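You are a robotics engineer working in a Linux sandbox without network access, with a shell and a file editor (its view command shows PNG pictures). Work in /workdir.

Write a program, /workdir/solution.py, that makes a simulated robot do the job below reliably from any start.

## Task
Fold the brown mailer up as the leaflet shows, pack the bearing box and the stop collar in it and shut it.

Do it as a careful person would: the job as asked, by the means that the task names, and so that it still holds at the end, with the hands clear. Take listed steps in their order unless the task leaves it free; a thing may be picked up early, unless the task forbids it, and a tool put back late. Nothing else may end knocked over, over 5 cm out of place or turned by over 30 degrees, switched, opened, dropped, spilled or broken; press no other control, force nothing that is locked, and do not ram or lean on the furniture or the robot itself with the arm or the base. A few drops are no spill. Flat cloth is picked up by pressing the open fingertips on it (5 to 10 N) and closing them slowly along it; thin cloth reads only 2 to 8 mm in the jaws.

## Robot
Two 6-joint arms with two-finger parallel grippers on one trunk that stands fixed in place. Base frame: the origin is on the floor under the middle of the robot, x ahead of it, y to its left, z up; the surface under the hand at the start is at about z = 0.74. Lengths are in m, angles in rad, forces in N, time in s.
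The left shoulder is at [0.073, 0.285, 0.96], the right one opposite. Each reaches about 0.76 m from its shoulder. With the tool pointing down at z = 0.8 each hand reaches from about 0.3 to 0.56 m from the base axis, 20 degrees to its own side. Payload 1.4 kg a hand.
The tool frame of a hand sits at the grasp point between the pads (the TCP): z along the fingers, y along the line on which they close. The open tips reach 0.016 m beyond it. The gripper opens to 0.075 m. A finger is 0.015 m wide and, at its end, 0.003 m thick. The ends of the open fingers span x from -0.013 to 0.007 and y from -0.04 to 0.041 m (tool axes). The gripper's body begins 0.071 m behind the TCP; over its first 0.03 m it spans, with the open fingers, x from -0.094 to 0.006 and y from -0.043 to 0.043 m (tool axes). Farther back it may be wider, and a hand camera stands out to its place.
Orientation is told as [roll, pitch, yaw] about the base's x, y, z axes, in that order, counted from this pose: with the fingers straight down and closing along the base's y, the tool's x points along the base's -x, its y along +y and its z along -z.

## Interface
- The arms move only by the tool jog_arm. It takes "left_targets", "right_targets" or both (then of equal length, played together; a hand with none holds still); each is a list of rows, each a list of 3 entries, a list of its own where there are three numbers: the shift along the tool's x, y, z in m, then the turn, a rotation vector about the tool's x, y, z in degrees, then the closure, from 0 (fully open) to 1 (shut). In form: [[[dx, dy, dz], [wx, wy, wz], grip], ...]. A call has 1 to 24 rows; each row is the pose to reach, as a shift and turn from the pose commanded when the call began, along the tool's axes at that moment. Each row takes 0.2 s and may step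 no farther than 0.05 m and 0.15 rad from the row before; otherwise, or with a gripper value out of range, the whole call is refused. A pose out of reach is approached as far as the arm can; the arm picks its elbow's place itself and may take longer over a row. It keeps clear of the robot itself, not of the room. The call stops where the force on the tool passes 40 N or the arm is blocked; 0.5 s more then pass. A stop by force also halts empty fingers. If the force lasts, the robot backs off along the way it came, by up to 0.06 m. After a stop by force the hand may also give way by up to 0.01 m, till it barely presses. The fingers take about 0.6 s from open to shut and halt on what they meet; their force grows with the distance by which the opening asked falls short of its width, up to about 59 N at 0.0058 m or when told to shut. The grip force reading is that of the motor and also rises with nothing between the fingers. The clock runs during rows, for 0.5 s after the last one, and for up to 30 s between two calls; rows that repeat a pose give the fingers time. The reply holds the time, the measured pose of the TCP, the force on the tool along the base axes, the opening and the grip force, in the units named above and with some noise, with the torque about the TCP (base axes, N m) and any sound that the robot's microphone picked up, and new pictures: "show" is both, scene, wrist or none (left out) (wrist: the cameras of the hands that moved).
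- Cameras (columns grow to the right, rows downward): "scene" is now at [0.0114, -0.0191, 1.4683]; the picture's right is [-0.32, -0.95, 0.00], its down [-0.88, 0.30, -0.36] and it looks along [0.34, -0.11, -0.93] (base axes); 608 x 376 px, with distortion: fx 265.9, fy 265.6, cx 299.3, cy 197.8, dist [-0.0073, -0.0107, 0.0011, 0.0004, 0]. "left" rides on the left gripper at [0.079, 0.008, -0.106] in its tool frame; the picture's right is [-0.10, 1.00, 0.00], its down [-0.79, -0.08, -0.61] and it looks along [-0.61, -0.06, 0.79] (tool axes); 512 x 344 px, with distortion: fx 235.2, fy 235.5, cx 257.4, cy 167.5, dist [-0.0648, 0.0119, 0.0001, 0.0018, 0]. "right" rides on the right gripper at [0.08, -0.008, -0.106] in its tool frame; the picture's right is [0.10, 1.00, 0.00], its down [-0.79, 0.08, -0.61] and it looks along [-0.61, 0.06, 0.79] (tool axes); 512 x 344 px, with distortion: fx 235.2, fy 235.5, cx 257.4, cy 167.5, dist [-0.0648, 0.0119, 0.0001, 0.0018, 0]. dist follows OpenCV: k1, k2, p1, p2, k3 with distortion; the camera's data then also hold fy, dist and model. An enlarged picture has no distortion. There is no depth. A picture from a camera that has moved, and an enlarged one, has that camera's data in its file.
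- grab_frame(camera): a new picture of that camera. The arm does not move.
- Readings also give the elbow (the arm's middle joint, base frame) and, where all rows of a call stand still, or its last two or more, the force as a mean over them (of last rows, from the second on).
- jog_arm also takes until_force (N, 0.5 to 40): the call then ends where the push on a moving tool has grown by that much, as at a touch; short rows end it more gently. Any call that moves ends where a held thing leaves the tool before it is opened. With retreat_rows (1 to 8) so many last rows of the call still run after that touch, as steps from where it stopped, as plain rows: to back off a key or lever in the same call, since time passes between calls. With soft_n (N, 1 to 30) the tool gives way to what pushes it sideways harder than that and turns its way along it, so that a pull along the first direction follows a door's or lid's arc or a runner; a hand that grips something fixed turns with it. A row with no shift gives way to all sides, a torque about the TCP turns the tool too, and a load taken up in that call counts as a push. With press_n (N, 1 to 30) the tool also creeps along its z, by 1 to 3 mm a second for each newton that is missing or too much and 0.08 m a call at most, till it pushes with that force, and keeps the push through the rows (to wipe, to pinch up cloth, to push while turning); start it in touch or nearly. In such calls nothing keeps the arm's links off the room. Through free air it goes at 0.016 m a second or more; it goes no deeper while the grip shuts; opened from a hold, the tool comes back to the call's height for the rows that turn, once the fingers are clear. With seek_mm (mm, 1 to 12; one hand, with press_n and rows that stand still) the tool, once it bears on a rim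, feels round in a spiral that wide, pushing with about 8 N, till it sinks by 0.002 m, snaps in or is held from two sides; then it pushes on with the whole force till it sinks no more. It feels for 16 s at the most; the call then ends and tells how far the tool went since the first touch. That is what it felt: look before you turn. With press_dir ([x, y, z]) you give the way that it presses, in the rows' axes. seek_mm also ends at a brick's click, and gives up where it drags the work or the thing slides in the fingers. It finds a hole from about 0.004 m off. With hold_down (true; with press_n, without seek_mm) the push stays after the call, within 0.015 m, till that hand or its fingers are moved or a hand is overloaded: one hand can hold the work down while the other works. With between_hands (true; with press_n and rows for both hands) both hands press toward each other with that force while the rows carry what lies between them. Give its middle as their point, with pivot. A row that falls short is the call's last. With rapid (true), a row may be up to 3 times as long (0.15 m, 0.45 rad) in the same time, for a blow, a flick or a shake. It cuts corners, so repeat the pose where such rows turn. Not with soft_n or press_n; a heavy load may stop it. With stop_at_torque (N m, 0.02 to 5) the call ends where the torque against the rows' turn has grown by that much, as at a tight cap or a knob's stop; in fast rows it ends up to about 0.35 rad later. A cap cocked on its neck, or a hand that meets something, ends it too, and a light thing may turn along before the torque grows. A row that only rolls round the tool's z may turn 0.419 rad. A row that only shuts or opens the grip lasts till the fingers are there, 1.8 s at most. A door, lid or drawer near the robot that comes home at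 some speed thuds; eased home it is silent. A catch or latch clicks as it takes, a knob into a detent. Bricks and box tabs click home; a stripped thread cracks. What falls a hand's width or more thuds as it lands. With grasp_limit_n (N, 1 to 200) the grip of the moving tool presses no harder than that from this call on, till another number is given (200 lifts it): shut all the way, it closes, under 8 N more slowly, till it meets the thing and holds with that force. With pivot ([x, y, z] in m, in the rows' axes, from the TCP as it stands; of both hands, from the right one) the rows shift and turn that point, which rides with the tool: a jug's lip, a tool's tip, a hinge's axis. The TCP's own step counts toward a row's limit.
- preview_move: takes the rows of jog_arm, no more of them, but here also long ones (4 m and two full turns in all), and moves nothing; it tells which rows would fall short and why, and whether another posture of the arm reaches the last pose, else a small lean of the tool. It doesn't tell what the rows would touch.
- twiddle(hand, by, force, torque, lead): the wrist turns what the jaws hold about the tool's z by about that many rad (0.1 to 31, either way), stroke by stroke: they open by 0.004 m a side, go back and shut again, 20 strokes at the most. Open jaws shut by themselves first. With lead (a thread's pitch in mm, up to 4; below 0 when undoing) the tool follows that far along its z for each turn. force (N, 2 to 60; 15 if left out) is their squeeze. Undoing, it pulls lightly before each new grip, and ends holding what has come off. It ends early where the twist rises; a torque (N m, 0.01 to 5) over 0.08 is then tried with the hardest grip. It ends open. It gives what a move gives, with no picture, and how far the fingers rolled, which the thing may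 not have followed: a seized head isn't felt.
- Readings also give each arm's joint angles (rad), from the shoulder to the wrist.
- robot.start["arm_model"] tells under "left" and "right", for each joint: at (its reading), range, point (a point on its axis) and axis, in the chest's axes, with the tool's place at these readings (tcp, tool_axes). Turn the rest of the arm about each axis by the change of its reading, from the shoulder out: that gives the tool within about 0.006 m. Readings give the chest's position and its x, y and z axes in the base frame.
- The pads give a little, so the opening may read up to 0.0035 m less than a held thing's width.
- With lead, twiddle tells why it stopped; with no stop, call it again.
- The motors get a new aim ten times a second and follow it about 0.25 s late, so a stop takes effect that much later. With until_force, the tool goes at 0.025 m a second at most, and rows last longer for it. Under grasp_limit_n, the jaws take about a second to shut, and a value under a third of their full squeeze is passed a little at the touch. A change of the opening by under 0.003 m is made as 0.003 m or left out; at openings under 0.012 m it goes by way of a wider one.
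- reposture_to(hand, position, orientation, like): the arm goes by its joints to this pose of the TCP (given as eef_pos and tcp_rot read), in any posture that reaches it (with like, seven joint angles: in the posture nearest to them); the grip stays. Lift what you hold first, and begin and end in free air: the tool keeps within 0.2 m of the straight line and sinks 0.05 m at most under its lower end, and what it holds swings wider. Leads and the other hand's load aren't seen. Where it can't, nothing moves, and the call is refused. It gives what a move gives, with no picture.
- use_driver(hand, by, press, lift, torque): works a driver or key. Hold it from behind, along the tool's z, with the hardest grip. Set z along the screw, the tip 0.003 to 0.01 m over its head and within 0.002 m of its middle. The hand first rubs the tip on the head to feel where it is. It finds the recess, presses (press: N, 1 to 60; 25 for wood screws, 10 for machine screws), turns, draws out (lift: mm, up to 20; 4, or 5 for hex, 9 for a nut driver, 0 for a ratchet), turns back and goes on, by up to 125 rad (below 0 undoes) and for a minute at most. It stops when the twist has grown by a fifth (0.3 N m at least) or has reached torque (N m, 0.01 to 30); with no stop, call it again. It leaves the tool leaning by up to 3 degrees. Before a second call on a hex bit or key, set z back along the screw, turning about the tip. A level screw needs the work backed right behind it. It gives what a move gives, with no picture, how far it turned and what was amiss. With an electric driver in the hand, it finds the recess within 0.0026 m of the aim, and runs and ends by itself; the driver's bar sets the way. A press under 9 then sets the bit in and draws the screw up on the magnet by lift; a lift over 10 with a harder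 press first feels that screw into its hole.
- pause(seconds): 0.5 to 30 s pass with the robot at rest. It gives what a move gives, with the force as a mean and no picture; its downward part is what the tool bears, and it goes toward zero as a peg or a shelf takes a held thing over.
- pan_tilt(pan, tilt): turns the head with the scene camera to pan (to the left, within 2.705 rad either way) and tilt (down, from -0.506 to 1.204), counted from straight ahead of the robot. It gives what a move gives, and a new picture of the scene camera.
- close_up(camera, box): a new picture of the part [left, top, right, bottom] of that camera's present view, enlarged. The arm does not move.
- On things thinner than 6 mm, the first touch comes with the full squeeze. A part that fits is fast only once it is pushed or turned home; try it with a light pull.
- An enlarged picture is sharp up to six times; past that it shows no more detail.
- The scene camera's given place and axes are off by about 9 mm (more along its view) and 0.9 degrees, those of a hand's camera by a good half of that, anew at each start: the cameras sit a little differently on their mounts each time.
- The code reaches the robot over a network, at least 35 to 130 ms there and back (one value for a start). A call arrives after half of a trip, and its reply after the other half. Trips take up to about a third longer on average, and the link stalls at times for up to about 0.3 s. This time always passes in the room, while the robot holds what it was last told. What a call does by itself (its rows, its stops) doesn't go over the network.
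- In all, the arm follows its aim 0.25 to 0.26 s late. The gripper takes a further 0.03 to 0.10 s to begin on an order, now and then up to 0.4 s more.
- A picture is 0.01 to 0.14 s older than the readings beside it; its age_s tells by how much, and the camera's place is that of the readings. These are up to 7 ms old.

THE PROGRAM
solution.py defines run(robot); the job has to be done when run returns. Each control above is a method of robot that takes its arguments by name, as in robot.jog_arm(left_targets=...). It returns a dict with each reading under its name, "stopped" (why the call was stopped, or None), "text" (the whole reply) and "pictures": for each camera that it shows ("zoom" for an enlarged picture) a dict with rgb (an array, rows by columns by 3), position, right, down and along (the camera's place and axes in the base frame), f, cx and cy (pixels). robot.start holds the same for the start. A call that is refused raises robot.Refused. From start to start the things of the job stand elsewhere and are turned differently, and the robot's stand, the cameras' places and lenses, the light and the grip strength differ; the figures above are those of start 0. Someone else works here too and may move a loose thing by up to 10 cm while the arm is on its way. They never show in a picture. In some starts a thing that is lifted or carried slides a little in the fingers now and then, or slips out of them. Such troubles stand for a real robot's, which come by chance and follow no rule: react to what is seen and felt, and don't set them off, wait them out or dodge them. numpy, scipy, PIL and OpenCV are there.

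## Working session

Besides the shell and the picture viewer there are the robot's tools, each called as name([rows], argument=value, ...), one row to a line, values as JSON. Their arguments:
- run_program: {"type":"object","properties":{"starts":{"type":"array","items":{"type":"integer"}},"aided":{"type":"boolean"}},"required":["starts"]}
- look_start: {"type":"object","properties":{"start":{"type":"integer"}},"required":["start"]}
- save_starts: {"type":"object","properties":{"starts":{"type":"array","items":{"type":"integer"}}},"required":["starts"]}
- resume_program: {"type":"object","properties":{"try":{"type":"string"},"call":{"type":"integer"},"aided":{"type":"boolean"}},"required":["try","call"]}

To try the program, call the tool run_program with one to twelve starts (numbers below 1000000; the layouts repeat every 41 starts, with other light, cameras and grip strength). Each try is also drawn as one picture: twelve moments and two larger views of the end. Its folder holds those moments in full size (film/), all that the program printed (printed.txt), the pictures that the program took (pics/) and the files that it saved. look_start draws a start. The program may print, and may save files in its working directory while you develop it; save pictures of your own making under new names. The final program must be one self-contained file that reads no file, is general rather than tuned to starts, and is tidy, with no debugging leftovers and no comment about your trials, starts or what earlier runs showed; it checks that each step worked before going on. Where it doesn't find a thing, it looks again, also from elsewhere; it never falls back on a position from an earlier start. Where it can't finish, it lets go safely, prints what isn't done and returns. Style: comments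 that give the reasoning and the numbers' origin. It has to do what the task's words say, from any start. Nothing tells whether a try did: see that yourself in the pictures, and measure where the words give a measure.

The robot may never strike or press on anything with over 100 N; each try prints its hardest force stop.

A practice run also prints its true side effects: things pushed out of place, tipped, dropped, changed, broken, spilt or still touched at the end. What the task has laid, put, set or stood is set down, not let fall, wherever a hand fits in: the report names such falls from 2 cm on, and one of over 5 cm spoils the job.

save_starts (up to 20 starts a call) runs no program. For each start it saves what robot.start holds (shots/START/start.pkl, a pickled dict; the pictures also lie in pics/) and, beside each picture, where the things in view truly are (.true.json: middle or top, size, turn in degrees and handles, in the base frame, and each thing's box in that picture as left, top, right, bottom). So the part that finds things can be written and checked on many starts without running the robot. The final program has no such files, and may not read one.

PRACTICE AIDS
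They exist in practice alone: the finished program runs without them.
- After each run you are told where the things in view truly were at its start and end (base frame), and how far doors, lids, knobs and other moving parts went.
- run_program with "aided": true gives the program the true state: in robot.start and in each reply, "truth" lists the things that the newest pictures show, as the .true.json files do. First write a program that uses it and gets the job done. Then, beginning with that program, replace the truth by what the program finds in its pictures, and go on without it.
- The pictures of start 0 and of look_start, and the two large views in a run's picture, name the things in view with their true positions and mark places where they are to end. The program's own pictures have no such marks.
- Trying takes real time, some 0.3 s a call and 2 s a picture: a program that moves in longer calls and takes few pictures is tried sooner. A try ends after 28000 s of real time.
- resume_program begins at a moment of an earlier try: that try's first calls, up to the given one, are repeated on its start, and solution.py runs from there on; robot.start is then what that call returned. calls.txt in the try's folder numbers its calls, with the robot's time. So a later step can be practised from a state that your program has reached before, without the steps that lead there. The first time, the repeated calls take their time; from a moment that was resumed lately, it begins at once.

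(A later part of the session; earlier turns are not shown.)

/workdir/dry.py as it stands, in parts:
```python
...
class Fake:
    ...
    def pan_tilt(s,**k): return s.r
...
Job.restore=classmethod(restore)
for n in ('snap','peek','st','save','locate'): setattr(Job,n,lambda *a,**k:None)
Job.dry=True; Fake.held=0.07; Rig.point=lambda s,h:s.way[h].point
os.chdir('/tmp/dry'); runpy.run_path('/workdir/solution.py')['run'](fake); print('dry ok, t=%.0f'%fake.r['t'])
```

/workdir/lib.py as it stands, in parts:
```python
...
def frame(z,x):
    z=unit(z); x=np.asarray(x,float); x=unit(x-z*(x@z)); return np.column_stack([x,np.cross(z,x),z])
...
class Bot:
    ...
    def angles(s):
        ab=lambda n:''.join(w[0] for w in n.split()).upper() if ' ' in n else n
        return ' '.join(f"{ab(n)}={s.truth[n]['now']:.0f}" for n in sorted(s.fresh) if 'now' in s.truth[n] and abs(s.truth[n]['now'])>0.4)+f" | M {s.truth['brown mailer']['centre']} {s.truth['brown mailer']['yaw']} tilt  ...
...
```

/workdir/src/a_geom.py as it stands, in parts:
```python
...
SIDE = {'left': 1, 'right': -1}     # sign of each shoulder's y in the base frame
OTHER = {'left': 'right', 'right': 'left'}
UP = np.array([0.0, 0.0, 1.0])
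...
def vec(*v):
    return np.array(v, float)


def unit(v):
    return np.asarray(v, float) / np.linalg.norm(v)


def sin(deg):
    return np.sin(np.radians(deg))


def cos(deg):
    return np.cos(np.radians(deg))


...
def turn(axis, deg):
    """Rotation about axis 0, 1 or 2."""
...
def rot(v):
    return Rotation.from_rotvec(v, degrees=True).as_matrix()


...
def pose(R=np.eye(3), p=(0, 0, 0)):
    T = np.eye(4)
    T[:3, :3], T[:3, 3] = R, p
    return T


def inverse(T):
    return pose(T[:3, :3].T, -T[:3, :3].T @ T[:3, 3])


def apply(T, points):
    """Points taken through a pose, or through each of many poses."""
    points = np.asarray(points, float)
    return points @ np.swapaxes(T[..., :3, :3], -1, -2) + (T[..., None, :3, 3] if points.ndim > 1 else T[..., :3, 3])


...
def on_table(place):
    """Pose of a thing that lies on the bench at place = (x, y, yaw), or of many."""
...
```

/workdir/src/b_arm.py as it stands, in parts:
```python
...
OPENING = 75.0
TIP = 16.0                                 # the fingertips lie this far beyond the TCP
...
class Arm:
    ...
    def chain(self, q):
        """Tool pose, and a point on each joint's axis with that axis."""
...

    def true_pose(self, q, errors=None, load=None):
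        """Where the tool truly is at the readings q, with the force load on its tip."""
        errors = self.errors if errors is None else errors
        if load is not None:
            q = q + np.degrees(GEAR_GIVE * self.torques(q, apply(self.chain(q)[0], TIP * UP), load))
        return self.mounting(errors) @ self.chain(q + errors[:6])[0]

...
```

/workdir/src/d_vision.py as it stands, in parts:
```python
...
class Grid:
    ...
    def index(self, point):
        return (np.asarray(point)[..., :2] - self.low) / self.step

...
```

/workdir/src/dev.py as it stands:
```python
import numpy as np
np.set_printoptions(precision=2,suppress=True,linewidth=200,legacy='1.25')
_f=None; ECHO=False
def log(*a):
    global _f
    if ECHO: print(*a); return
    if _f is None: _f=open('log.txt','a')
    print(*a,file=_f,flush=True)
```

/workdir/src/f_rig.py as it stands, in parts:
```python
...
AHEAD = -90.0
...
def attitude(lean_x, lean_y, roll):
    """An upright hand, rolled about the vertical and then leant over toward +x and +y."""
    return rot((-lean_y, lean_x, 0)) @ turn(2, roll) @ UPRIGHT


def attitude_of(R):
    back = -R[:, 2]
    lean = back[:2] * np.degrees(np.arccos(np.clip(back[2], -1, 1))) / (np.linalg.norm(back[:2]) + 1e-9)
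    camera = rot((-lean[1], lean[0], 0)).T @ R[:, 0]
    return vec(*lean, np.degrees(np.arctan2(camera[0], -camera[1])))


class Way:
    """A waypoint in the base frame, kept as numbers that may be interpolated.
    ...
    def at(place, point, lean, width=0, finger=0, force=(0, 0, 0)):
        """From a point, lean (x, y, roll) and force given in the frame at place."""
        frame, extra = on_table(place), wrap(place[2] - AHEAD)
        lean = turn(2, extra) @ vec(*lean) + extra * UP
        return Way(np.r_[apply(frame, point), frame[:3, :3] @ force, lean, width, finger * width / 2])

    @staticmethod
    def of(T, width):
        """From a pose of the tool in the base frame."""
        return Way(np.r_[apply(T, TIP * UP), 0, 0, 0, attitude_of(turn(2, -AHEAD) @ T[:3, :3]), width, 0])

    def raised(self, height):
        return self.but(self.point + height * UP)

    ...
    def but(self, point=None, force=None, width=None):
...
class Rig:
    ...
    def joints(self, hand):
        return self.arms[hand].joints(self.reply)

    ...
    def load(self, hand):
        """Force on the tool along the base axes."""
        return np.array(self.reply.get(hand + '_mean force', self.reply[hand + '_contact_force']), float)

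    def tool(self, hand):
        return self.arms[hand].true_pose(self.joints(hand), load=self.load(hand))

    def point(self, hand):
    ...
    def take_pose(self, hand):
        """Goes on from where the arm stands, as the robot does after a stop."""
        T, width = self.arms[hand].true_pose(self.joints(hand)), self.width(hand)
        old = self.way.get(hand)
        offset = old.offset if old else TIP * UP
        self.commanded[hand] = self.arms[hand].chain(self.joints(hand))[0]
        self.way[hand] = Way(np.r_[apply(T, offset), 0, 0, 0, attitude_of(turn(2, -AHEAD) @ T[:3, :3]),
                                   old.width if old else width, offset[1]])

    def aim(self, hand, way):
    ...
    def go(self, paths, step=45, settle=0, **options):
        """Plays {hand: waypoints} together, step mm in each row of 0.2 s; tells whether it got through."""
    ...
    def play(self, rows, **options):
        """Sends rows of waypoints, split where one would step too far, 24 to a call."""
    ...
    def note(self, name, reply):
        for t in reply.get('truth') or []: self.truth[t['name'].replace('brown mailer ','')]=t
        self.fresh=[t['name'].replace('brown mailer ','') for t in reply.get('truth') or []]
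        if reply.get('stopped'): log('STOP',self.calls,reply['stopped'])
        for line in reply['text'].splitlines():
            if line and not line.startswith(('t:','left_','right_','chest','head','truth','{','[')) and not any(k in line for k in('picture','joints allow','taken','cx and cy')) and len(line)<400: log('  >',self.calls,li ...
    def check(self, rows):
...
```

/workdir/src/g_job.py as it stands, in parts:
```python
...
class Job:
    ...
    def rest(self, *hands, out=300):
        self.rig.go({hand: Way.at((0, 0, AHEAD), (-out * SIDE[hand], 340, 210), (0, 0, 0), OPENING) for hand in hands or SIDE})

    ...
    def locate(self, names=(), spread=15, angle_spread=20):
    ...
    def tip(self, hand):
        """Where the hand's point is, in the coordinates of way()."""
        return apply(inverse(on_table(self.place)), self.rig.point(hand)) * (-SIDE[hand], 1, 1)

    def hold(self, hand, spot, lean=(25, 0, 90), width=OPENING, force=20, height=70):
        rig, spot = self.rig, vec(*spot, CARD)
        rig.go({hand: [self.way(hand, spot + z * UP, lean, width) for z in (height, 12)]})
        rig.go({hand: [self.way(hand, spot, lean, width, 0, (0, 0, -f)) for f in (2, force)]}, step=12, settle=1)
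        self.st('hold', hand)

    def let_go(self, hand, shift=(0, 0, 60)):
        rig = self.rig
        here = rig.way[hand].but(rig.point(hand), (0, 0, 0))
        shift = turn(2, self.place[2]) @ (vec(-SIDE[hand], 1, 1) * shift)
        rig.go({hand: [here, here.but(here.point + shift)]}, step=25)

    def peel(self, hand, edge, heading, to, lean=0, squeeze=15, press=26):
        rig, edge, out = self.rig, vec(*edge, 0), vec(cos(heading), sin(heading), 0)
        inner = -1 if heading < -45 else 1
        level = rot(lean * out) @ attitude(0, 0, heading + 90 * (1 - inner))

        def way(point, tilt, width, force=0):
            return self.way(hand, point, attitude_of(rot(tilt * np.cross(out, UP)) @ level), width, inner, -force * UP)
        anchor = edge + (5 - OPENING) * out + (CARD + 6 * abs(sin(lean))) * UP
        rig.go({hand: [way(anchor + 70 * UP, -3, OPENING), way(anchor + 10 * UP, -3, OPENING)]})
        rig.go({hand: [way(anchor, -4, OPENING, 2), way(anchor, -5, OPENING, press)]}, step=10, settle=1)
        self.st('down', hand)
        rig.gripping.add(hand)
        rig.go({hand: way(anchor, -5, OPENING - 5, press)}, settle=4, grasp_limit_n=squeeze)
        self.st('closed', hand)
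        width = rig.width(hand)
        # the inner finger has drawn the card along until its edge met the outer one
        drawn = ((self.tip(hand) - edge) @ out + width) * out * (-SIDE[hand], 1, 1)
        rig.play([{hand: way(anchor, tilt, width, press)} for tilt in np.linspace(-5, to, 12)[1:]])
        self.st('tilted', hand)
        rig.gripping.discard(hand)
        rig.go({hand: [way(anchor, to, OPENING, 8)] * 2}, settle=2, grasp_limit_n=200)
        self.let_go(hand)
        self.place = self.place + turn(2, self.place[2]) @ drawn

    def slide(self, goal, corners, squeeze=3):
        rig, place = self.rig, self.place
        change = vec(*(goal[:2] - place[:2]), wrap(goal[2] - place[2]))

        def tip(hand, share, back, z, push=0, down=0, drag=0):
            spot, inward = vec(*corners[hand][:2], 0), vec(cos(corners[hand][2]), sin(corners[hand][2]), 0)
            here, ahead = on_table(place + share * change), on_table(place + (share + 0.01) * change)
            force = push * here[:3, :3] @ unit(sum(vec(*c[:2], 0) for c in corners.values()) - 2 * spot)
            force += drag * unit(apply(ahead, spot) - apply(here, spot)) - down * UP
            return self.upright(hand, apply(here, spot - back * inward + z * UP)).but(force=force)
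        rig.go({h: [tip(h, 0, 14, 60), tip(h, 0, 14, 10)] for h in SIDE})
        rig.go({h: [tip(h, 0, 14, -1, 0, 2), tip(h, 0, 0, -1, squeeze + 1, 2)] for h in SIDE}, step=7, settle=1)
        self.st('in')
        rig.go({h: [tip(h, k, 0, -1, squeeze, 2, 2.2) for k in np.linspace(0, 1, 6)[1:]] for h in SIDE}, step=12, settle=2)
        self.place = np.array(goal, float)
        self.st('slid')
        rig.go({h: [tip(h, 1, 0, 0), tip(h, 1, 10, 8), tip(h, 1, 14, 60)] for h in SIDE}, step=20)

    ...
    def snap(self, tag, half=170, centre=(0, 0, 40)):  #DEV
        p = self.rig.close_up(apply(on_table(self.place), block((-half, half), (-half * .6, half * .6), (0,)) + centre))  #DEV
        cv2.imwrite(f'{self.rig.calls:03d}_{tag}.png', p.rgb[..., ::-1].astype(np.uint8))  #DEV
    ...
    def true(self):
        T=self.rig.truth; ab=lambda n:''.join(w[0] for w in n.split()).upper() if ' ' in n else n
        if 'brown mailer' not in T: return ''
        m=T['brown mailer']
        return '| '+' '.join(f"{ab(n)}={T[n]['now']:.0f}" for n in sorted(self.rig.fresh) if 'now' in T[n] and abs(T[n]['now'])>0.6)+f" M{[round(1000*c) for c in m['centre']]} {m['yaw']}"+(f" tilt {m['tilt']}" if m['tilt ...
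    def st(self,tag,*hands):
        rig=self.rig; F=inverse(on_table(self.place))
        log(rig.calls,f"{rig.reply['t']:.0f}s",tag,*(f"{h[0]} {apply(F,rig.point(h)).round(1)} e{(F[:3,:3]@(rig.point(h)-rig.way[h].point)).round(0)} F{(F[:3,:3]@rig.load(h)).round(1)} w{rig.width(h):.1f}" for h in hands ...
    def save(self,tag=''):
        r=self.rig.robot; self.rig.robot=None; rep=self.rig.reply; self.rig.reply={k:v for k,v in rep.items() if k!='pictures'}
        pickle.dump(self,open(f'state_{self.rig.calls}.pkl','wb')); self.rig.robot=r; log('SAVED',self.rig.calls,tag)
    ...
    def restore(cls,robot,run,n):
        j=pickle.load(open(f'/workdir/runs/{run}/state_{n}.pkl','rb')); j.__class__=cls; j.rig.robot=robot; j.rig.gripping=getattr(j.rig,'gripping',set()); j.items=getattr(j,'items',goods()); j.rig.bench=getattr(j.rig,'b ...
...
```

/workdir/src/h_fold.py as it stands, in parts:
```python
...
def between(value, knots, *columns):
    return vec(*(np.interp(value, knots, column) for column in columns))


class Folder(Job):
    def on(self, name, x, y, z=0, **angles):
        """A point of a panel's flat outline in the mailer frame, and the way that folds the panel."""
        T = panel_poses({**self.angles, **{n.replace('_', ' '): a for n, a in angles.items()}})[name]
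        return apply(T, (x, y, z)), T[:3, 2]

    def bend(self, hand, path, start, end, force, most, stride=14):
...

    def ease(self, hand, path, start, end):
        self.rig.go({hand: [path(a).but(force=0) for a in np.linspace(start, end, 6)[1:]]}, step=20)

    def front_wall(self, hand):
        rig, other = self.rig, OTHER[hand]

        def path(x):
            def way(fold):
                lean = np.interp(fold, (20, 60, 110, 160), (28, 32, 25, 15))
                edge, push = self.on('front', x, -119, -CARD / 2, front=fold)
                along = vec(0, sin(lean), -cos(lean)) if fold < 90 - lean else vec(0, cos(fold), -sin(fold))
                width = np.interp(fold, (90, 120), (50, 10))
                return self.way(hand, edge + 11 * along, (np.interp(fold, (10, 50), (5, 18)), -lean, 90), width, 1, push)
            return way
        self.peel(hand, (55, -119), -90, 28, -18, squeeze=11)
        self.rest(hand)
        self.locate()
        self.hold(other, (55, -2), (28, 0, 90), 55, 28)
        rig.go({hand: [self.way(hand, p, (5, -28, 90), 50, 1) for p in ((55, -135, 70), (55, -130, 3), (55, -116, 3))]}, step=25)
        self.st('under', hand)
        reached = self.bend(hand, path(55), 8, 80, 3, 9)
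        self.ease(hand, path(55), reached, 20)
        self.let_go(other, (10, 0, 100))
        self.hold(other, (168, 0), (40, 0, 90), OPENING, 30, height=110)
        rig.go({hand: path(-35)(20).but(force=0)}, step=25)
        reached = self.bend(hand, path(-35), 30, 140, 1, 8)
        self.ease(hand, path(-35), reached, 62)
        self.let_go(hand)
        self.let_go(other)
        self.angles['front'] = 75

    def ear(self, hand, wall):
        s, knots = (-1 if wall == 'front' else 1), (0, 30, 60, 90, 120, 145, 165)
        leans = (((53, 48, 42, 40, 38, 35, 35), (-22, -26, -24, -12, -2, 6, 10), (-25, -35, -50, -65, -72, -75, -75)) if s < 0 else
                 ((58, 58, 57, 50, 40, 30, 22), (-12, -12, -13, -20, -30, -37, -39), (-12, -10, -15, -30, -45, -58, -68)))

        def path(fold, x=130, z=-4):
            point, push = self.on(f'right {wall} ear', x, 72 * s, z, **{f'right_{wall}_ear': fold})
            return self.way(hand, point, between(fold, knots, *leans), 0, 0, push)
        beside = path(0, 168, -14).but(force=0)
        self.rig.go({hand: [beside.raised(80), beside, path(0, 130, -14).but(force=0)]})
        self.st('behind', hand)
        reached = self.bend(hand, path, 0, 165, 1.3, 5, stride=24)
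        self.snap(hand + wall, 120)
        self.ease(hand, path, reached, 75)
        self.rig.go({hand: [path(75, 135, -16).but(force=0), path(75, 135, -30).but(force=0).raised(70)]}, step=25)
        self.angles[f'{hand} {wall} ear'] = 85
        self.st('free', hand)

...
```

```bash
cd /workdir && python3 - <<'E'
import re
p='src/b_arm.py'; s=open(p).read()
s=s.replace('''    def true_pose(self, q, errors=None, load=None):
        """Where the tool truly is at the readings q, with the force load on its tip."""''','''    def true_pose(self, q, errors=None, load=None, at=TIP * UP):
        """Where the tool truly is at the readings q, with the force load on its point at."""''').replace("apply(self.chain(q)[0], TIP * UP), load))","apply(self.chain(q)[0], at), load))")
open(p,'w').write(s)
p='src/f_rig.py'; s=open(p).read()
s=s.replace('''    def of(T, width):
        """From a pose of the tool in the base frame."""
        return Way(np.r_[apply(T, TIP * UP), 0, 0, 0, attitude_of(turn(2, -AHEAD) @ T[:3, :3]), width, 0])
''','''    def of(T, width, side=0, force=(0, 0, 0)):
        """From a pose of the tool in the base frame, with the point side mm along the tool's y."""
        return Way(np.r_[apply(T, (0, side, TIP)), force, attitude_of(turn(2, -AHEAD) @ T[:3, :3]), width, side])

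    def turned(self, by):
        """Turned about its point by a rotation vector in the base frame."""
        numbers = self.numbers.copy()
        numbers[6:9] = attitude_of(turn(2, -AHEAD) @ rot(by) @ self.pose[:3, :3])
        return Way(numbers)
''')
s=s.replace('''        return self.arms[hand].true_pose(self.joints(hand), load=self.load(hand))
''','''        return self.arms[hand].true_pose(self.joints(hand), load=self.load(hand), at=self.way[hand].offset)

    def here(self, hand, force=(0, 0, 0), side=None):
        """A waypoint where the hand has truly come to rest: its force is then the only one."""
        way = self.way[hand]
        return Way.of(self.tool(hand), way.width, way.offset[1] if side is None else side, force)
''')
s=s.replace('''        T, width = self.arms[hand].true_pose(self.joints(hand)), self.width(hand)
        old = self.way.get(hand)
        offset = old.offset if old else TIP * UP
        self.commanded[hand] = self.arms[hand].chain(self.joints(hand))[0]
        self.way[hand] = Way(np.r_[apply(T, offset), 0, 0, 0, attitude_of(turn(2, -AHEAD) @ T[:3, :3]),
                                   old.width if old else width, offset[1]])
''','''        T, old = self.arms[hand].true_pose(self.joints(hand)), self.way.get(hand)
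        self.commanded[hand] = self.arms[hand].chain(self.joints(hand))[0]
        self.way[hand] = Way.of(T, old.width, old.offset[1]) if old else Way.of(T, self.width(hand))
''')
open(p,'w').write(s)
p='src/g_job.py'; s=open(p).read()
a=s.index("    def hold(self"); b=s.index("    def slide(self")
s=s[:a]+'''    def hold(self, hand, spot, lean=(25, 0, 90), width=OPENING, force=20, height=70):
        rig, spot = self.rig, vec(*spot, CARD)
        rig.go({hand: [self.way(hand, spot + z * UP, lean, width) for z in (height, 14)]})
        rig.go({hand: self.way(hand, spot, lean, width, 0, -5 * UP)}, step=7, settle=1)
        rig.go({hand: rig.here(hand, -force * UP)}, step=12, settle=1)
        self.st('hold', hand)

    def let_go(self, hand, shift=(0, 0, 60)):
        here = self.rig.here(hand)
        shift = turn(2, self.place[2]) @ (vec(-SIDE[hand], 1, 1) * shift)
        self.rig.go({hand: [here, here.but(here.point + shift)]}, step=25)

    def peel(self, hand, edge, heading, to, lean=0, squeeze=11):
        rig, edge, out = self.rig, vec(*edge, 0), vec(cos(heading), sin(heading), 0)
        inner, press = (-1 if heading < -45 else 1), -30 * UP
        level = rot(lean * out) @ attitude(0, 0, heading + 90 * (1 - inner))
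        anchor = edge + (4 - OPENING) * out + (CARD + 6 * abs(sin(lean))) * UP
        down = self.way(hand, anchor, attitude_of(rot(-4 * np.cross(out, UP)) @ level), OPENING, inner)
        side = np.sign(down.offset[1])
        outward = unit(-side * down.pose[:3, 1] * (1, 1, 0))
        rig.go({hand: [down.raised(70), down.raised(12)]})
        rig.go({hand: down.but(force=-4 * UP)}, step=6, settle=1)
        for _ in range(2):
            rig.go({hand: rig.here(hand, press, 0.6 * side * OPENING / 2)}, step=15, settle=2)
            self.st('down', hand)
        rig.gripping.add(hand)
        rig.go({hand: rig.way[hand].but(width=OPENING - 4)}, settle=4, grasp_limit_n=squeeze)
        width = rig.width(hand)
        pivot = Way.of(rig.tool(hand), width, side * width / 2, press)
        self.st('closed', hand)
        rig.play([{hand: pivot.turned(tilt * np.cross(outward, UP))} for tilt in np.linspace(0, to, 12)])
        self.st('tilted', hand)
        held = rig.width(hand) > width - 6
        rig.gripping.discard(hand)
        rig.go({hand: [rig.way[hand].but(force=press / 4, width=OPENING)] * 2}, settle=2, grasp_limit_n=200)
        self.let_go(hand)
        return held

'''+s[b:]
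open(p,'w').write(s)
p='src/h_fold.py'; s=open(p).read()
a=s.index("    def ease(self"); b=s.index("    def ear(self")
s=s[:a]+'''    def ease(self, hand, path, start, end):
        self.rig.go({hand: [path(a).but(force=0) for a in np.linspace(start, end, 7)[1:]]}, step=14)

    def crease(self, hand, push):
        rig, push = self.rig, unit(push - 0.5 * UP)
        rig.go({hand: rig.here(hand, 7 * push)}, step=6, settle=2)
        start = rig.point(hand)
        for force in (15, 21, 26, 30, 34):
            rig.go({hand: rig.here(hand, force * push)}, step=6, settle=2)
            self.st(f'crease {force} {np.linalg.norm(rig.point(hand) - start):.1f}', hand)
            if np.linalg.norm(rig.point(hand) - start) > 11.5:
                break
        rig.go({hand: rig.here(hand, 5 * push)}, step=8)

    def back_wall(self, hand):
        rig, other = self.rig, OTHER[hand]

        def path(fold):
            y, *lean, drag = between(
                fold, (0, 15, 35, 60, 80, 100, 112, 124, 135, 137), (186, 186, 186, 186, 186, 186, 186, 150, 108, 108),
                (60, 70, 72, 68, 58, 46, 40, 28, 18, 18), (-10, -10, -10, 0, 8, 14, 10, 10, 10, 10),
                (0, 0, 0, 0, 0, 0, 10, 35, 70, 70), (0, 0, 0, 0, 0, 0, 0.6, 0.6, 0.6, 0))
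            point, push = self.on('lid', 68, y, -4, back=fold, lid=4)
            return self.way(hand, point, lean, 0, 0, unit(push - drag * vec(0, cos(fold), sin(fold))))
        self.peel(hand, (134.5, 186), 0, 32, 25)
        rig.go({hand: self.way(hand, (160, 186, 70), (50, -10, 0))})
        self.hold(other, (0, -5), (25, 0, 90), 50, 20)
        rig.go({hand: [self.way(hand, (x, 186, z), (lean, -10, 0), 0, 0, (-push, 0, 0.7 * push)) for x, z, lean, push in
                       ((150, 20, 55, 0), (145, 2, 55, 0), (118, 2, 55, 0), (95, 8, 60, 1.5), (70, 16, 66, 1.5))]}, step=15)
        self.st('under', hand)
        reached = self.bend(hand, path, 8, 75, 2, 6)
        self.ease(hand, path, reached, 22)
        self.let_go(other, (30, 0, 110))
        self.hold(other, (168, 0), (40, 0, 90), OPENING, 30, height=110)
        reached = self.bend(hand, path, 30, 139, 1, 9, 12)
        self.crease(hand, path(140).force)
        self.ease(hand, path, 136, 72)
        self.let_go(hand, (100, 10, 20))
        self.let_go(other)
        self.angles.update({'back': 85, hand + ' wing': 22})

    def front_wall(self, hand):
        rig, other = self.rig, OTHER[hand]

        def path(x):
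            def way(fold):
                lean = np.interp(fold, (20, 60, 110, 160), (28, 32, 25, 15))
                edge, push = self.on('front', x, -119, -CARD / 2, front=fold)
                along = vec(0, sin(lean), -cos(lean)) if fold < 90 - lean else vec(0, cos(fold), -sin(fold))
                width = np.interp(fold, (90, 120), (50, 10))
                return self.way(hand, edge + 11 * along, (np.interp(fold, (10, 50), (5, 18)), -lean, 90), width, 1, push)
            return way
        self.peel(hand, (55, -119), -90, 32, -18)
        self.rest(hand)
        self.locate()
        self.hold(other, (55, -2), (28, 0, 90), 55, 28)
        rig.go({hand: [self.way(hand, p, (5, -28, 90), 50, 1) for p in ((55, -135, 70), (55, -130, 3), (55, -116, 3))]}, step=25)
        self.st('under', hand)
        reached = self.bend(hand, path(55), 8, 80, 3, 9)
        self.ease(hand, path(55), reached, 20)
        self.let_go(other, (10, 0, 100))
        self.hold(other, (168, 0), (40, 0, 90), OPENING, 30, height=110)
        rig.go({hand: path(-35)(20).but(force=0)}, step=25)
        self.bend(hand, path(-35), 30, 138, 1, 8)
        self.crease(hand, path(-35)(140).force)
        self.ease(hand, path(-35), 136, 70)
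        self.let_go(hand)
        self.let_go(other)
        self.angles['front'] = 85

'''+s[b:]
open(p,'w').write(s)
E
cat > solution.py <<'E'
import sys; sys.path.insert(0,'/workdir/src')
from h_fold import *
def run(robot):
    j=Folder.restore(robot,'030_start17',108); rig=j.rig; R,Lh='right','left'
    j.back_wall(R); j.rest(); j.locate(); j.st('done'); j.snap('back'); j.save()
    robot.pan_tilt(pan=2.5,tilt=-0.5)
E
./dry.py | tail; cat runs/033_start17/solution.py runs/034_start17/solution.py
```

```text
NEAR 112 {'table right': -77}
NEAR 113 {'table right': -74}
NEAR 114 {'table right': -133}
NEAR 115 {'table right': -135}
NEAR 116 {'table right': -155}
NEAR 117 {'table right': -76}
NEAR 121 {'table right': 9}
NEAR 128 {'table left': -29}
NEAR 146 {'table left': -38}
dry ok, t=267
import sys; sys.path.insert(0,'/workdir/src')
from h_fold import *
def run(robot):
    j=Folder.restore(robot,'031_start17',148); rig=j.rig; R,Lh='right','left'; j.angles={'back':71,'right wing':22}
    def P(pl,z,f): return {h:Way.at(pl,(-200*SIDE[h],-5,z),(-15*SIDE[h],0,-85*SIDE[h]),0,0,(0,0,-f)) for h in SIDE}
    def go(*ps,**k): rig.go({h:[p[h] for p in ps] for h in SIDE},**k)
    g=vec(460,0,-90); go(P(j.place,70,0),P(j.place,12,0)); go(P(j.place,3,5),step=10,settle=1); go(P(g,3,5),step=10,settle=2); j.st('dragged'); go(P(g,20,0),P(g,80,0)); j.rest(); j.place=vec(435,-6,-91); j.locate(['back'],25); j.save()
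    j.front_wall(R)
    j.rest(); j.locate(['front','back']); j.snap('end'); j.save(); robot.pan_tilt(pan=2.5,tilt=-0.5)
import sys; sys.path.insert(0,'/workdir/src')
from h_fold import *
def run(robot):
    j=Folder.restore(robot,'033_start17',193); rig=j.rig; R,Lh='right','left'; j.angles={'back':64,'front':74,'right wing':22}
    for h in (Lh,R):
        j.hold(OTHER[h],(175,0),(30,0,90),75,26,height=100)
        j.ear(h,'back'); j.ear(h,'front')
        j.let_go(OTHER[h],(20,0,100))
    j.rest(); j.locate(['back']); j.snap('end'); j.save(); robot.pan_tilt(pan=2.5,tilt=-0.5)
```

```bash
cd /workdir && sed -i 's/Rig.point=lambda s,h:s.way\[h\].point/Rig.tool=lambda s,h:s.way[h].pose/' dry.py && ./dry.py | tail
```

```text
NEAR 121 {'table right': 9}
dry ok, t=276
```

resume_program(try="030_start17", call=108, aided=true)

```text
start 17: the program ran to its end; ended at 268 s after 42 calls; force stops 0; side effects: none; picture: runs/041_start17/film.png
truly, at the start (base frame, m): brown mailer middle [0.416, -0.052, 0.741], turned -105.0 degrees; bearing box middle [0.534, 0.222, 0.749], turned 45.0 degrees; brown mailer inside top [0.42, -0.053, 0.743], turned -105.0 degrees; stop collar middle [0.528, -0.239, 0.748], turned 26.0 degrees; brown mailer right inner wall middle [0.367, -0.24, 0.742], turned to -0.0 degrees (shut 90.0, open 0.0); brown mailer right wall top middle [0.376, -0.207, 0.742], turned to -0.0 degrees (shut 90.0, open 0.0); brown mailer right outer wall middle [0.385, -0.173, 0.742], turned to 0.0 degrees (shut 90.0, open 0.0); brown mailer right front ear middle [0.303, -0.141, 0.742], turned to 0.0 degrees (shut 90.0, open 0.0); brown mailer left inner wall middle [0.465, 0.136, 0.742], turned to 0.0 degrees (shut 90.0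, open 0.0)
truly, at the end (base frame, m): brown mailer middle [0.339, -0.055, 0.742], turned -95.0 degrees; bearing box middle [0.431, 0.495, 0.749], turned 45.0 degrees; brown mailer inside top [0.343, -0.055, 0.743], turned -95.0 degrees; stop collar middle [0.423, -0.498, 0.748], turned 27.0 degrees; brown mailer right inner wall middle [0.323, -0.248, 0.742], turned to 0.0 degrees (shut 90.0, open 0.0); brown mailer right wall top middle [0.326, -0.214, 0.742], turned to 0.0 degrees (shut 90.0, open 0.0); brown mailer right outer wall middle [0.329, -0.179, 0.742], turned to 0.3 degrees (shut 90.0, open 0.0); brown mailer right back ear middle [0.416, -0.177, 0.742], turned to 0.1 degrees (shut 90.0, open 0.0); brown mailer left inner wall middle [0.356, 0.139, 0.741], turned to 0.3 degrees (shut 90.0, open 0.0); brown mailer right front ear middle [0.243, -0.162, 0.742], turned to 0.0 degrees (shut 90.0, open 0.0); brown mailer left wall top middle [0.353, 0.104, 0.742], turned to -0.3 degrees (shut 90.0, open 0.0); brown mailer right lid wing middle [0.505, -0.174, 0.742], turned to 0.0 degrees (shut 90.0, open 0.0); brown mailer left outer wall middle [0.35, 0.07, 0.742], turned to 0.0 degrees (shut 90.0, open 0.0); brown mailer left front ear middle [0.263, 0.067, 0.742], turned to 0.0 degrees (shut 90.0, open 0.0); brown mailer back wall middle [0.427, -0.062, 0.742], turned to 0.0 degrees (shut 90.0, open 0.0); brown mailer left back ear middle [0.435, 0.052, 0.742], turned to 0.0 degrees (shut 90.0, open 0.0)
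truly, parts that move: brown mailer right inner wall turns from 90 (shut) to 0 (open) degrees: -0 at the start, -0 to -0 on the way, 0 at the end; brown mailer right wall top turns from 90 (shut) to 0 (open) degrees: -0 at the start, -0 to -0 on the way, 0 at the end; brown mailer right outer wall turns from 90 (shut) to 0 (open) degrees: 0 at the start, 0 to 0.4 on the way, 0.3 at the end; brown mailer right front ear turns from 90 (shut) to 0 (open) degrees: 0 at the start, 0 to 0 on the way, 0 at the end; brown mailer left inner wall turns from 90 (shut) to 0 (open) degrees: 0 at the start, 0 to 0.4 on the way, 0.3 at the end; brown mailer right back ear turns from 90 (shut) to 0 (open) degrees: 0.1 at the start, 0.1 to 0.1 on the way, 0.1 at the end; brown mailer left wall top turns from 90 (shut) to 0 (open) degrees: 0.2 at the start, -0.3 to 0.2 on the way, -0.3 at the end; brown mailer right lid wing turns from 90 (shut) to 0 (open) degrees: 0 at the start, 0 to 0.4 on the way, 0 at the end
```

```bash
cd /workdir && ./rr 50 | cut -c1-175
```

```text
/workdir/runs/041_start17/
111 192s down r [84.6 179.8 1.7] e[1 0 -4] F[-1.5 0.7 28.6] w74.7 | M[339, -54, 742] -95.0
112 194s down r [85.5 178.8 1.3] e[1 -1 -0] F[-0.5 -1.2 30.8] w74.7 | M[339, -54, 742] -95.0
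113 195s closed r [85.4 180.2 2.6] e[1 0 1] F[-0.7 0.2 30.2] w73.2 | M[339, -54, 742] -95.0
114 198s tilted r [51.1 178.5 -5.6] e[-19 -2 -9] F[-5 -0.5 28.1] w28.3 | M[339, -55, 742] -96.0
120 214s hold l [-4.6 -8.5 4.7] e[3 2 1] F[0.9 -0.6 19.6] w48.9 | M[339, -55, 741] -96.0
NEAR 121 {'table right': 9}
121 217s under r [65.9 187.6 27.1] e[-4 2 11] F[1.6 1 -0.4] w0.0 | M[339, -54, 741] -95.0
122 218s bend 26 f2.0 r [64.4 174 58.4] e[-4 -2 8] F[1.1 0.8 -0.3] w0.0 | M[339, -54, 741] -95.0
123 220s bend 41 f0.9 r [66.1 153 86.3] e[-2 -2 1] F[0.5 0.4 -0.5] w0.0 | M[339, -54, 741] -95.0
124 221s bend 56 f0.5 r [68.2 127.3 106.1] e[0 -3 -2] F[0.3 0.1 -0.7] w0.0 | M[339, -54, 741] -95.0
125 222s bend 71 f0.3 r [67.8 98.4 122.1] e[-0 -2 -1] F[-0.5 0.6 0.6] w0.0 | M[339, -54, 741] -95.0
126 224s bend 79 f0.1 r [68.9 79.3 126.1] e[1 -1 -3] F[0.3 -0.8 -0.3] w0.0 | M[339, -54, 741] -95.0
131 235s hold l [-170.7 -6.7 2.5] e[0 -1 -4] F[1.1 0.3 26.9] w74.5 | M[339, -54, 742] -95.0
132 237s bend 43 f1.0 r [67 150.7 89.8] e[-1 -2 1] F[0.6 0.7 -0.7] w0.0 | M[339, -54, 742] -95.0
133 238s bend 56 f0.7 r [68.1 126.5 108.3] e[0 -4 0] F[0.4 -0.6 0.6] w0.0 | M[339, -54, 742] -95.0
134 240s bend 69 f0.2 r [68.3 101.7 121.8] e[0 -3 -0] F[-0.5 -2.5 0.4] w0.0 | M[339, -54, 742] -95.0
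135 241s bend 80 f0.0 r [68.9 78 128.8] e[1 2 -1] F[0.6 0.2 -0.5] w0.0 | M[339, -54, 742] -95.0
136 242s bend 92 f0.3 r [68.4 52 129.5] e[0 1 -2] F[-0.1 0.6 -0.3] w0.0 | M[339, -54, 742] -95.0
137 243s bend 104 f0.3 r [69 25.3 126] e[1 1 -1] F[-0.6 1.9 -0.3] w0.0 | M[339, -54, 742] -95.0
138 245s bend 116 f0.3 r [69 5.1 106.3] e[1 -0 -1] F[0.7 0.8 0] w0.0 | M[339, -54, 742] -95.0
139 246s bend 127 f0.2 r [70.2 7.5 66.3] e[2 -3 1] F[1.5 -2.6 0] w0.0 | M[339, -54, 742] -95.0
140 248s bend 137 f0.2 r [67.5 21.6 40.6] e[-0 1 1] F[-1.2 2.5 -0.9] w0.0 | M[339, -54, 742] -95.0
142 252s crease 15 51.1 r [100 -43.2 9.6] e[20 -42 -20] F[-0.4 0.3 -0] w0.0 | M[339, -54, 742] -95.0
locate [344.6 -54.2 -94.2] moved [0.2 -2.1 0.7] 123 0.55 | M[339, -55, 742] -95.0
148 265s done l [-351.1 -30.9 206.9] e[2 -0 -3] F[-0.6 -0.1 -1.5] w74.7 r [246.8 17.7 208.9] e[1 4 -1] F[0.3 2.3 1] w75.0 | M[339, -55, 742] -95.0
SAVED 149 
28.04:30
```

```bash
cd /workdir && python3 - <<'E'
p='src/g_job.py'; s=open(p).read()
s=s.replace('''    def st(self,tag,*hands):''','''    def cop(self,tag,hand):
        rig=self.rig; T=rig.tool(hand); F=T[:3,:3].T@rig.load(hand); M=T[:3,:3].T@np.array(rig.reply[hand+'_moment'])*1000; G=inverse(on_table(self.place))@T; w=rig.width(hand)
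        log(rig.calls,tag,'cop %.0f'%((M[0]+16*F[1])/F[2]) if abs(F[2])>2 else '','F',F.round(1),'tips',*(apply(G,(0,k*w/2,16)).round(1) for k in (1,-1)),'w%.1f'%w,'g',rig.reply[hand+'_gripper_force'],self.true())
    def st(self,tag,*hands):''')
a=s.index("    def peel(self"); b=s.index("    def slide(self")
s=s[:a]+'''    def peel(self, hand, edge, heading, to, lean=0, squeeze=9):
        rig, edge, out = self.rig, vec(*edge, 0), vec(cos(heading), sin(heading), 0)
        inner, press = (-1 if heading < -45 else 1), -30 * UP
        level = rot(lean * out) @ attitude(0, 0, heading + 90 * (1 - inner))
        middle = edge + (4 - OPENING / 2) * out + (CARD / 2 + 6 * abs(sin(lean))) * UP
        down = self.way(hand, middle, attitude_of(rot(-2.5 * np.cross(out, UP)) @ level), OPENING)
        side = -SIDE[hand] * inner
        outward = unit(-side * down.pose[:3, 1] * (1, 1, 0))
        rig.go({hand: [down.raised(70), down.raised(8)]}, settle=1)
        self.cop('over', hand)
        rig.go({hand: down.but(force=-3 * UP)}, step=4, settle=1)
        self.cop('touch', hand)
        for share in (0, 0.5, 0.5):
            rig.go({hand: rig.here(hand, press, share * side * OPENING / 2)}, step=15, settle=2)
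            self.cop('down', hand)
        rig.gripping.add(hand)
        rig.go({hand: rig.way[hand].but(width=OPENING - 4)}, settle=6, grasp_limit_n=squeeze)
        self.cop('closed', hand)
        width = rig.width(hand)
        pivot = Way.of(rig.tool(hand), width, side * width / 2, press)
        for tilts in ((0, 0.5, 1, 1.5, 2, 3, 4), np.linspace(6, to, 10)):
            rig.play([{hand: pivot.turned(tilt * np.cross(outward, UP))} for tilt in tilts])
            self.cop('tilted', hand)
        held = rig.width(hand) > width - 6
        rig.gripping.discard(hand)
        rig.go({hand: [rig.way[hand].but(force=press / 4, width=OPENING)] * 2}, settle=2, grasp_limit_n=200)
        self.let_go(hand)
        return held

'''+s[b:]
open(p,'w').write(s)
E
sed -i "s/for n in ('snap',/for n in ('cop','snap',/" dry.py
cat > solution.py <<'E'
import sys; sys.path.insert(0,'/workdir/src')
from h_fold import *
def run(robot):
    j=Folder.restore(robot,'030_start17',108); rig=j.rig; R,Lh='right','left'
    for h in (R,Lh):
        j.peel(h,(134.5,186),0,32,25); j.rest(h); j.locate()
        j.peel(h,(223,-3),0,32,0); j.rest(h); j.locate()
    robot.pan_tilt(pan=2.5,tilt=-0.5)
E
./dry.py | tail
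```

```text
REACH 138 left -28.1 [-40.  86.  14.  73. -37. -26.]Traceback (most recent call last):
  File "/workdir/./dry.py", line 31, in <module>
    os.chdir('/tmp/dry'); runpy.run_path('/workdir/solution.py')['run'](fake); print('dry ok, t=%.0f'%fake.r['t'])
                          ~~~~~~~~~~~~~~~~~~~~~~~~~~~~~~~~~~~~~~~~~~~~~^^^^^^
  File "/workdir/solution.py", line 6, in run
    j.peel(h,(134.5,186),0,32,25); j.rest(h); j.locate()
    ~~~~~~^^^^^^^^^^^^^^^^^^^^^^^
  File "/workdir/src/g_job.py", line 166, in peel
    rig.play([{hand: pivot.turned(tilt * np.cross(outward, UP))} for tilt in tilts])
    ~~~~~~~~^^^^^^^^^^^^^^^^^^^^^^^^^^^^^^^^^^^^^^^^^^^^^^^^^^^^^^^^^^^^^^^^^^^^^^^^
  File "/workdir/src/f_rig.py", line 153, in play
    self.check(rows)  #DEV
    ~~~~~~~~~~^^^^^^
  File "/workdir/src/f_rig.py", line 222, in check
    if m<-4: raise Failed('reach')
             ^^^^^^^^^^^^^^^^^^^^^
a_geom.Failed: reach
```

resume_program(try="030_start17", call=108, aided=true)

```text
start 17: the program crashed; ended at 245 s after 31 calls; force stops 1, the hardest at 42 N; side effects: spares mailer left dust is still touched; picture: runs/042_start17/film.png
truly, at the start (base frame, m): brown mailer middle [0.416, -0.052, 0.741], turned -105.0 degrees; bearing box middle [0.534, 0.222, 0.749], turned 45.0 degrees; brown mailer inside top [0.42, -0.053, 0.743], turned -105.0 degrees; stop collar middle [0.528, -0.239, 0.748], turned 26.0 degrees; brown mailer right inner wall middle [0.367, -0.24, 0.742], turned to -0.0 degrees (shut 90.0, open 0.0); brown mailer right wall top middle [0.376, -0.207, 0.742], turned to -0.0 degrees (shut 90.0, open 0.0); brown mailer right outer wall middle [0.385, -0.173, 0.742], turned to 0.0 degrees (shut 90.0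, open 0.0); brown mailer right front ear middle [0.303, -0.141, 0.742], turned to 0.0 degrees (shut 90.0, open 0.0); brown mailer left inner wall middle [0.465, 0.136, 0.742], turned to 0.0 degrees (shut 90.0, open 0.0)
truly, at the end (base frame, m): brown mailer middle [0.338, -0.061, 0.741], turned -98.0 degrees; bearing box middle [0.431, 0.495, 0.749], turned 45.0 degrees; brown mailer inside top [0.342, -0.062, 0.743], turned -98.0 degrees; stop collar middle [0.423, -0.498, 0.748], turned 27.0 degrees; brown mailer left lid wing middle [0.526, 0.018, 0.742], turned to 0.4 degrees (shut 90.0, open 0.0); brown mailer left back ear middle [0.44, 0.041, 0.742], turned to 0.1 degrees (shut 90.0, open 0.0); brown mailer lid middle [0.511, -0.086, 0.741], turned to 0.0 degrees (shut 90.0, open 0.0); brown mailer tuck flap middle [0.593, -0.097, 0.742], turned to 0.1 degrees (shut 90.0, open 0.0); brown mailer back wall middle [0.425, -0.074, 0.741], turned to -0.0 degrees (shut 90.0, open 0.0); brown mailer left outer wall middle [0.356, 0.063, 0.741], turned to -0.0 degrees (shut 90.0, open 0.0); brown mailer left wall top middle [0.361, 0.097, 0.742], turned to 0.2 degrees (shut 90.0, open 0.0); brown mailer left inner wall middle [0.365, 0.131, 0.742], turned to 0.0 degrees (shut 90.0, open 0.0); brown mailer right inner wall middle [0.31, -0.253, 0.745], turned to 6.2 degrees (shut 90.0, open 0.0); brown mailer right lid wing middle [0.496, -0.189, 0.747], turned to 13.7 degrees (shut 90.0, open 0.0); brown mailer right wall top middle [0.315, -0.219, 0.742], turned to 0.6 degrees (shut 90.0, open 0.0); brown mailer right outer wall middle [0.32, -0.185, 0.741], turned to -0.0 degrees (shut 90.0, open 0.0)
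truly, parts that move: brown mailer right inner wall turns from 90 (shut) to 0 (open) degrees: -0 at the start, -0 to 25.3 on the way, 6.2 at the end; brown mailer right wall top turns from 90 (shut) to 0 (open) degrees: -0 at the start, -0 to 12 on the way, 0.6 at the end; brown mailer right outer wall turns from 90 (shut) to 0 (open) degrees: 0 at the start, -0.1 to 0.4 on the way, -0 at the end; brown mailer right front ear turns from 90 (shut) to 0 (open) degrees: 0 at the start, 0 to 0 on the way, 0 at the end; brown mailer left inner wall turns from 90 (shut) to 0 (open) degrees: 0 at the start, 0 to 0 on the way, 0 at the end; brown mailer right back ear turns from 90 (shut) to 0 (open) degrees: 0.1 at the start, 0.1 to 0.1 on the way, 0.1 at the end; brown mailer left wall top turns from 90 (shut) to 0 (open) degrees: 0.2 at the start, 0.2 to 0.2 on the way, 0.2 at the end; brown mailer right lid wing turns from 90 (shut) to 0 (open) degrees: 0 at the start, 0 to 38.4 on the way, 13.7 at the end
Traceback (most recent call last):
  File "solution.py", line 6, in run
    j.peel(h,(134.5,186),0,32,25); j.rest(h); j.locate()
    ~~~~~~^^^^^^^^^^^^^^^^^^^^^^^
  File "/workdir/src/g_job.py", line 166, in peel
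    rig.play([{hand: pivot.turned(tilt * np.cross(outward, UP))} for tilt in tilts])
    ~~~~~~~~^^^^^^^^^^^^^^^^^^^^^^^^^^^^^^^^^^^^^^^^^^^^^^^^^^^^^^^^^^^^^^^^^^^^^^^^
  File "/workdir/src/f_rig.py", line 153, in play
    self.check(rows)  #DEV
    ~~~~~~~~~~^^^^^^
  File "/workdir/src/f_rig.py", line 222, in check
    if m<-4: raise Failed('reach')
             ^^^^^^^^^^^^^^^^^^^^^
a_geom.Failed: reach
```

```bash
cd /workdir && ./rr 50 | cut -c1-175
```

```text
/workdir/runs/042_start17/
 > 117 stops so far: 1
 > 117 stopped in row 1 (right hand): the arm was blocked (hand on something outside); the commanded pose is now the measured one
 > 118 stops so far: 1
 > 119 stops so far: 1
locate [344.1 -54.6 -95] moved [-0.2 -2.4 -0.1] 208 0.88 | RLW=14 M[339, -55, 742] -96.0
 > 121 stops so far: 1
121 over F [-0.5 -0.1 -0.5] tips [149.6 -9.3 5.4] [223.5 -9.9 0.2] w74.1 g 0.1 | RLW=14 M[339, -55, 742] -96.0
 > 122 stops so far: 1
122 touch cop -37 F [-0 -0.3 -9.2] tips [149.5 -9.6 4.6] [223.3 -10.2 -0] w74.0 g 0.0 | RLW=14 M[339, -55, 742] -96.0
 > 123 stops so far: 1
123 down cop -25 F [3.8 3.5 -37.4] tips [150.1 -17.2 1.4] [223.7 -18.5 -1.7] w73.7 g 0.0 | RLW=14 M[339, -55, 742] -96.0
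STOP 124 stopped in row 3 (right hand): the force on the tool passed its limit at 42 N (the readings are from after the stop); the commanded pose is now the measured one
 > 124 stops so far: 2, the hardest at 42 N
 > 124 stopped in row 3 (right hand): the force on the tool passed its limit at 42 N (the readings are from after the stop); the commanded pose is now the measured one
124 down cop -1 F [4 2.5 -40.2] tips [146.2 -19.9 7.5] [220.2 -20.7 3.5] w74.1 g 0.1 | RLW=14 M[338, -55, 742] -96.0
 > 125 stops so far: 2, the hardest at 42 N
125 down cop 18 F [3.4 1.3 -33] tips [149.3 -15.8 3.3] [223.2 -16.5 0.5] w74.0 g 0.1 | RLW=14 M[338, -55, 742] -96.0
 > 126 stops so far: 2, the hardest at 42 N
126 closed cop 20 F [3.4 2 -31.4] tips [150.2 -14.9 2.9] [222.5 -15.9 0.1] w72.4 g 7.7 | RLW=14 M[338, -55, 742] -96.0
 > 127 stops so far: 2, the hardest at 42 N
127 tilted cop 42 F [5.1 -2.3 -33.2] tips [150.3 -18.5 1.6] [222.5 -18.7 2.7] w72.2 g 5.9 | RIW=2 RLW=14 RWT=2 M[338, -55, 742] -96.0
 > 128 stops so far: 2, the hardest at 42 N
128 tilted cop 42 F [4.6 -18.8 -29.3] tips [155.9 -19.2 6.9] [215.7 -17.8 42.6] w69.6 g 8.9 | RIW=25 RLW=14 RWT=12 M[339, -55, 742] -96.0
 > 129 stops so far: 2, the hardest at 42 N
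 > 130 stops so far: 2, the hardest at 42 N
 > 131 stops so far: 2, the hardest at 42 N
locate [343.4 -55.5 -95.4] moved [-0.7 -0.9 -0.4] 198 0.85 | RIW=6 RLW=14 M[338, -56, 742] -96.0
 > 133 stops so far: 2, the hardest at 42 N
133 over F [-0.9 0.2 1] tips [-137.4 186.3 14.8] [-62.5 186.1 18.2] w75.0 g 0.2 | RIW=6 RLW=14 M[338, -56, 742] -96.0
 > 134 stops so far: 2, the hardest at 42 N
134 touch cop 27 F [-0.1 0.4 -3.3] tips [-141.1 180.1 1.6] [-66.1 180.1 4.3] w75.0 g 0.0 | RIW=6 RLW=14 M[338, -56, 742] -96.0
STOP 135 stopped in row 14 (left hand): the arm was blocked (hand on something outside); the commanded pose is now the measured one
 > 135 stops so far: 3, the hardest at 42 N
 > 135 stopped in row 14 (left hand): the arm was blocked (hand on something outside); the commanded pose is now the measured one
135 down cop 10 F [-16 -5 -22.3] tips [-133.2 194.5 11.8] [-58.4 194.5 16.4] w74.9 g 0.0 | RIW=6 RLW=14 M[338, -56, 742] -96.0
STOP 136 stopped in row 16 (left hand): the arm was blocked (hand on something outside); the commanded pose is now the measured one
 > 136 stops so far: 4, the hardest at 42 N
 > 136 stopped in row 16 (left hand): the arm was blocked (hand on something outside); the commanded pose is now the measured one
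136 down cop 8 F [-18.4 -6.6 -23.2] tips [-130.5 196.9 13.4] [-55.9 197.1 19.1] w74.9 g 0.1 | RIW=6 RLW=14 M[338, -56, 742] -96.0
STOP 137 stopped in row 15 (left hand): the arm was blocked (hand on something outside); the commanded pose is now the measured one
 > 137 stops so far: 5, the hardest at 42 N
 > 137 stopped in row 15 (left hand): the arm was blocked (hand on something outside); the commanded pose is now the measured one
137 down cop 8 F [-0.3 0.7 -7.8] tips [-140.8 180.4 1.7] [-65.8 180.3 4.2] w75.0 g 0.0 | RIW=6 RLW=14 M[338, -56, 742] -96.0
 > 138 stops so far: 5, the hardest at 42 N
138 closed cop -15 F [-1.1 0 -2.3] tips [-128.5 181.5 3.7] [-79.1 181.6 5] w49.4 g 0.3 | RIW=6 RLW=14 M[337, -59, 742] -97.0
STOP 139 stopped in row 8 (left hand): the arm was blocked (hand on something outside); the commanded pose is now the measured one
 > 139 stops so far: 6, the hardest at 42 N
 > 139 stopped in row 8 (left hand): the arm was blocked (hand on something outside); the commanded pose is now the measured one
139 tilted F [-0.4 -0.1 0.2] tips [-125 184.4 2.7] [-84 184.5 4] w41.0 g 0.1 | RIW=6 RLW=14 M[338, -61, 742] -98.0
REACH 140 left -25.6 [-40 87 14 73 -38 -26]
28.04:32
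```

```bash
cd /workdir && sed -i "s/for k in('picture',/for k in('stops so far','stopped in row','picture',/" src/f_rig.py && tr -s ' ' < runs/042_start17/log.txt | head -12 | cut -c1-170
```

```text
109 over F [-0.5 -0.2 -1. ] tips [ 64.7 189.3 19.6] [139.6 189.4 15.7] w75.0 g 0.1 | M[339, -54, 742] -95.0
110 touch cop -29 F [-0.1 -0.2 -3.8] tips [ 66.4 180.2 5.2] [141.4 180.5 2.3] w75.0 g 0.0 | M[339, -54, 742] -95.0
111 down cop -9 F [-12.6 1.2 -26.8] tips [ 68.9 181.1 2.2] [143.7 181.1 0.4] w74.9 g 0.1 | M[339, -54, 742] -95.0
112 down cop 12 F [-11.8 1.9 -27.1] tips [ 68.5 181.5 2.3] [143.4 181.4 0.4] w74.9 g 0.1 | M[339, -54, 742] -95.0
113 down cop 13 F [-12. 0.9 -27.4] tips [ 68.6 181.3 2.2] [143.5 181.3 0.5] w74.9 g 0.0 | M[339, -54, 742] -95.0
114 closed cop 19 F [-11.3 0.8 -27.9] tips [ 69.5 181.3 2.4] [142.6 181.3 0.7] w73.2 g 7.8 | M[339, -54, 742] -95.0
115 tilted cop 36 F [-11.7 -0.6 -28.3] tips [ 67.6 180.8 2.8] [136. 181.2 3.9] w68.4 g 11.4 | RLW=3 M[339, -54, 742] -95.0
116 tilted cop 36 F [ -9. -15.2 -24.3] tips [ 71.7 178. 4.3] [127.4 178.8 35.9] w64.1 g 5.9 | RLW=38 M[339, -54, 742] -95.0
STOP 117 stopped in row 1 (right hand): the arm was blocked (hand on something outside); the commanded pose is now the measured one
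 > 117 stops so far: 1
 > 117 stopped in row 1 (right hand): the arm was blocked (hand on something outside); the commanded pose is now the measured one
 > 118 stops so far: 1
```

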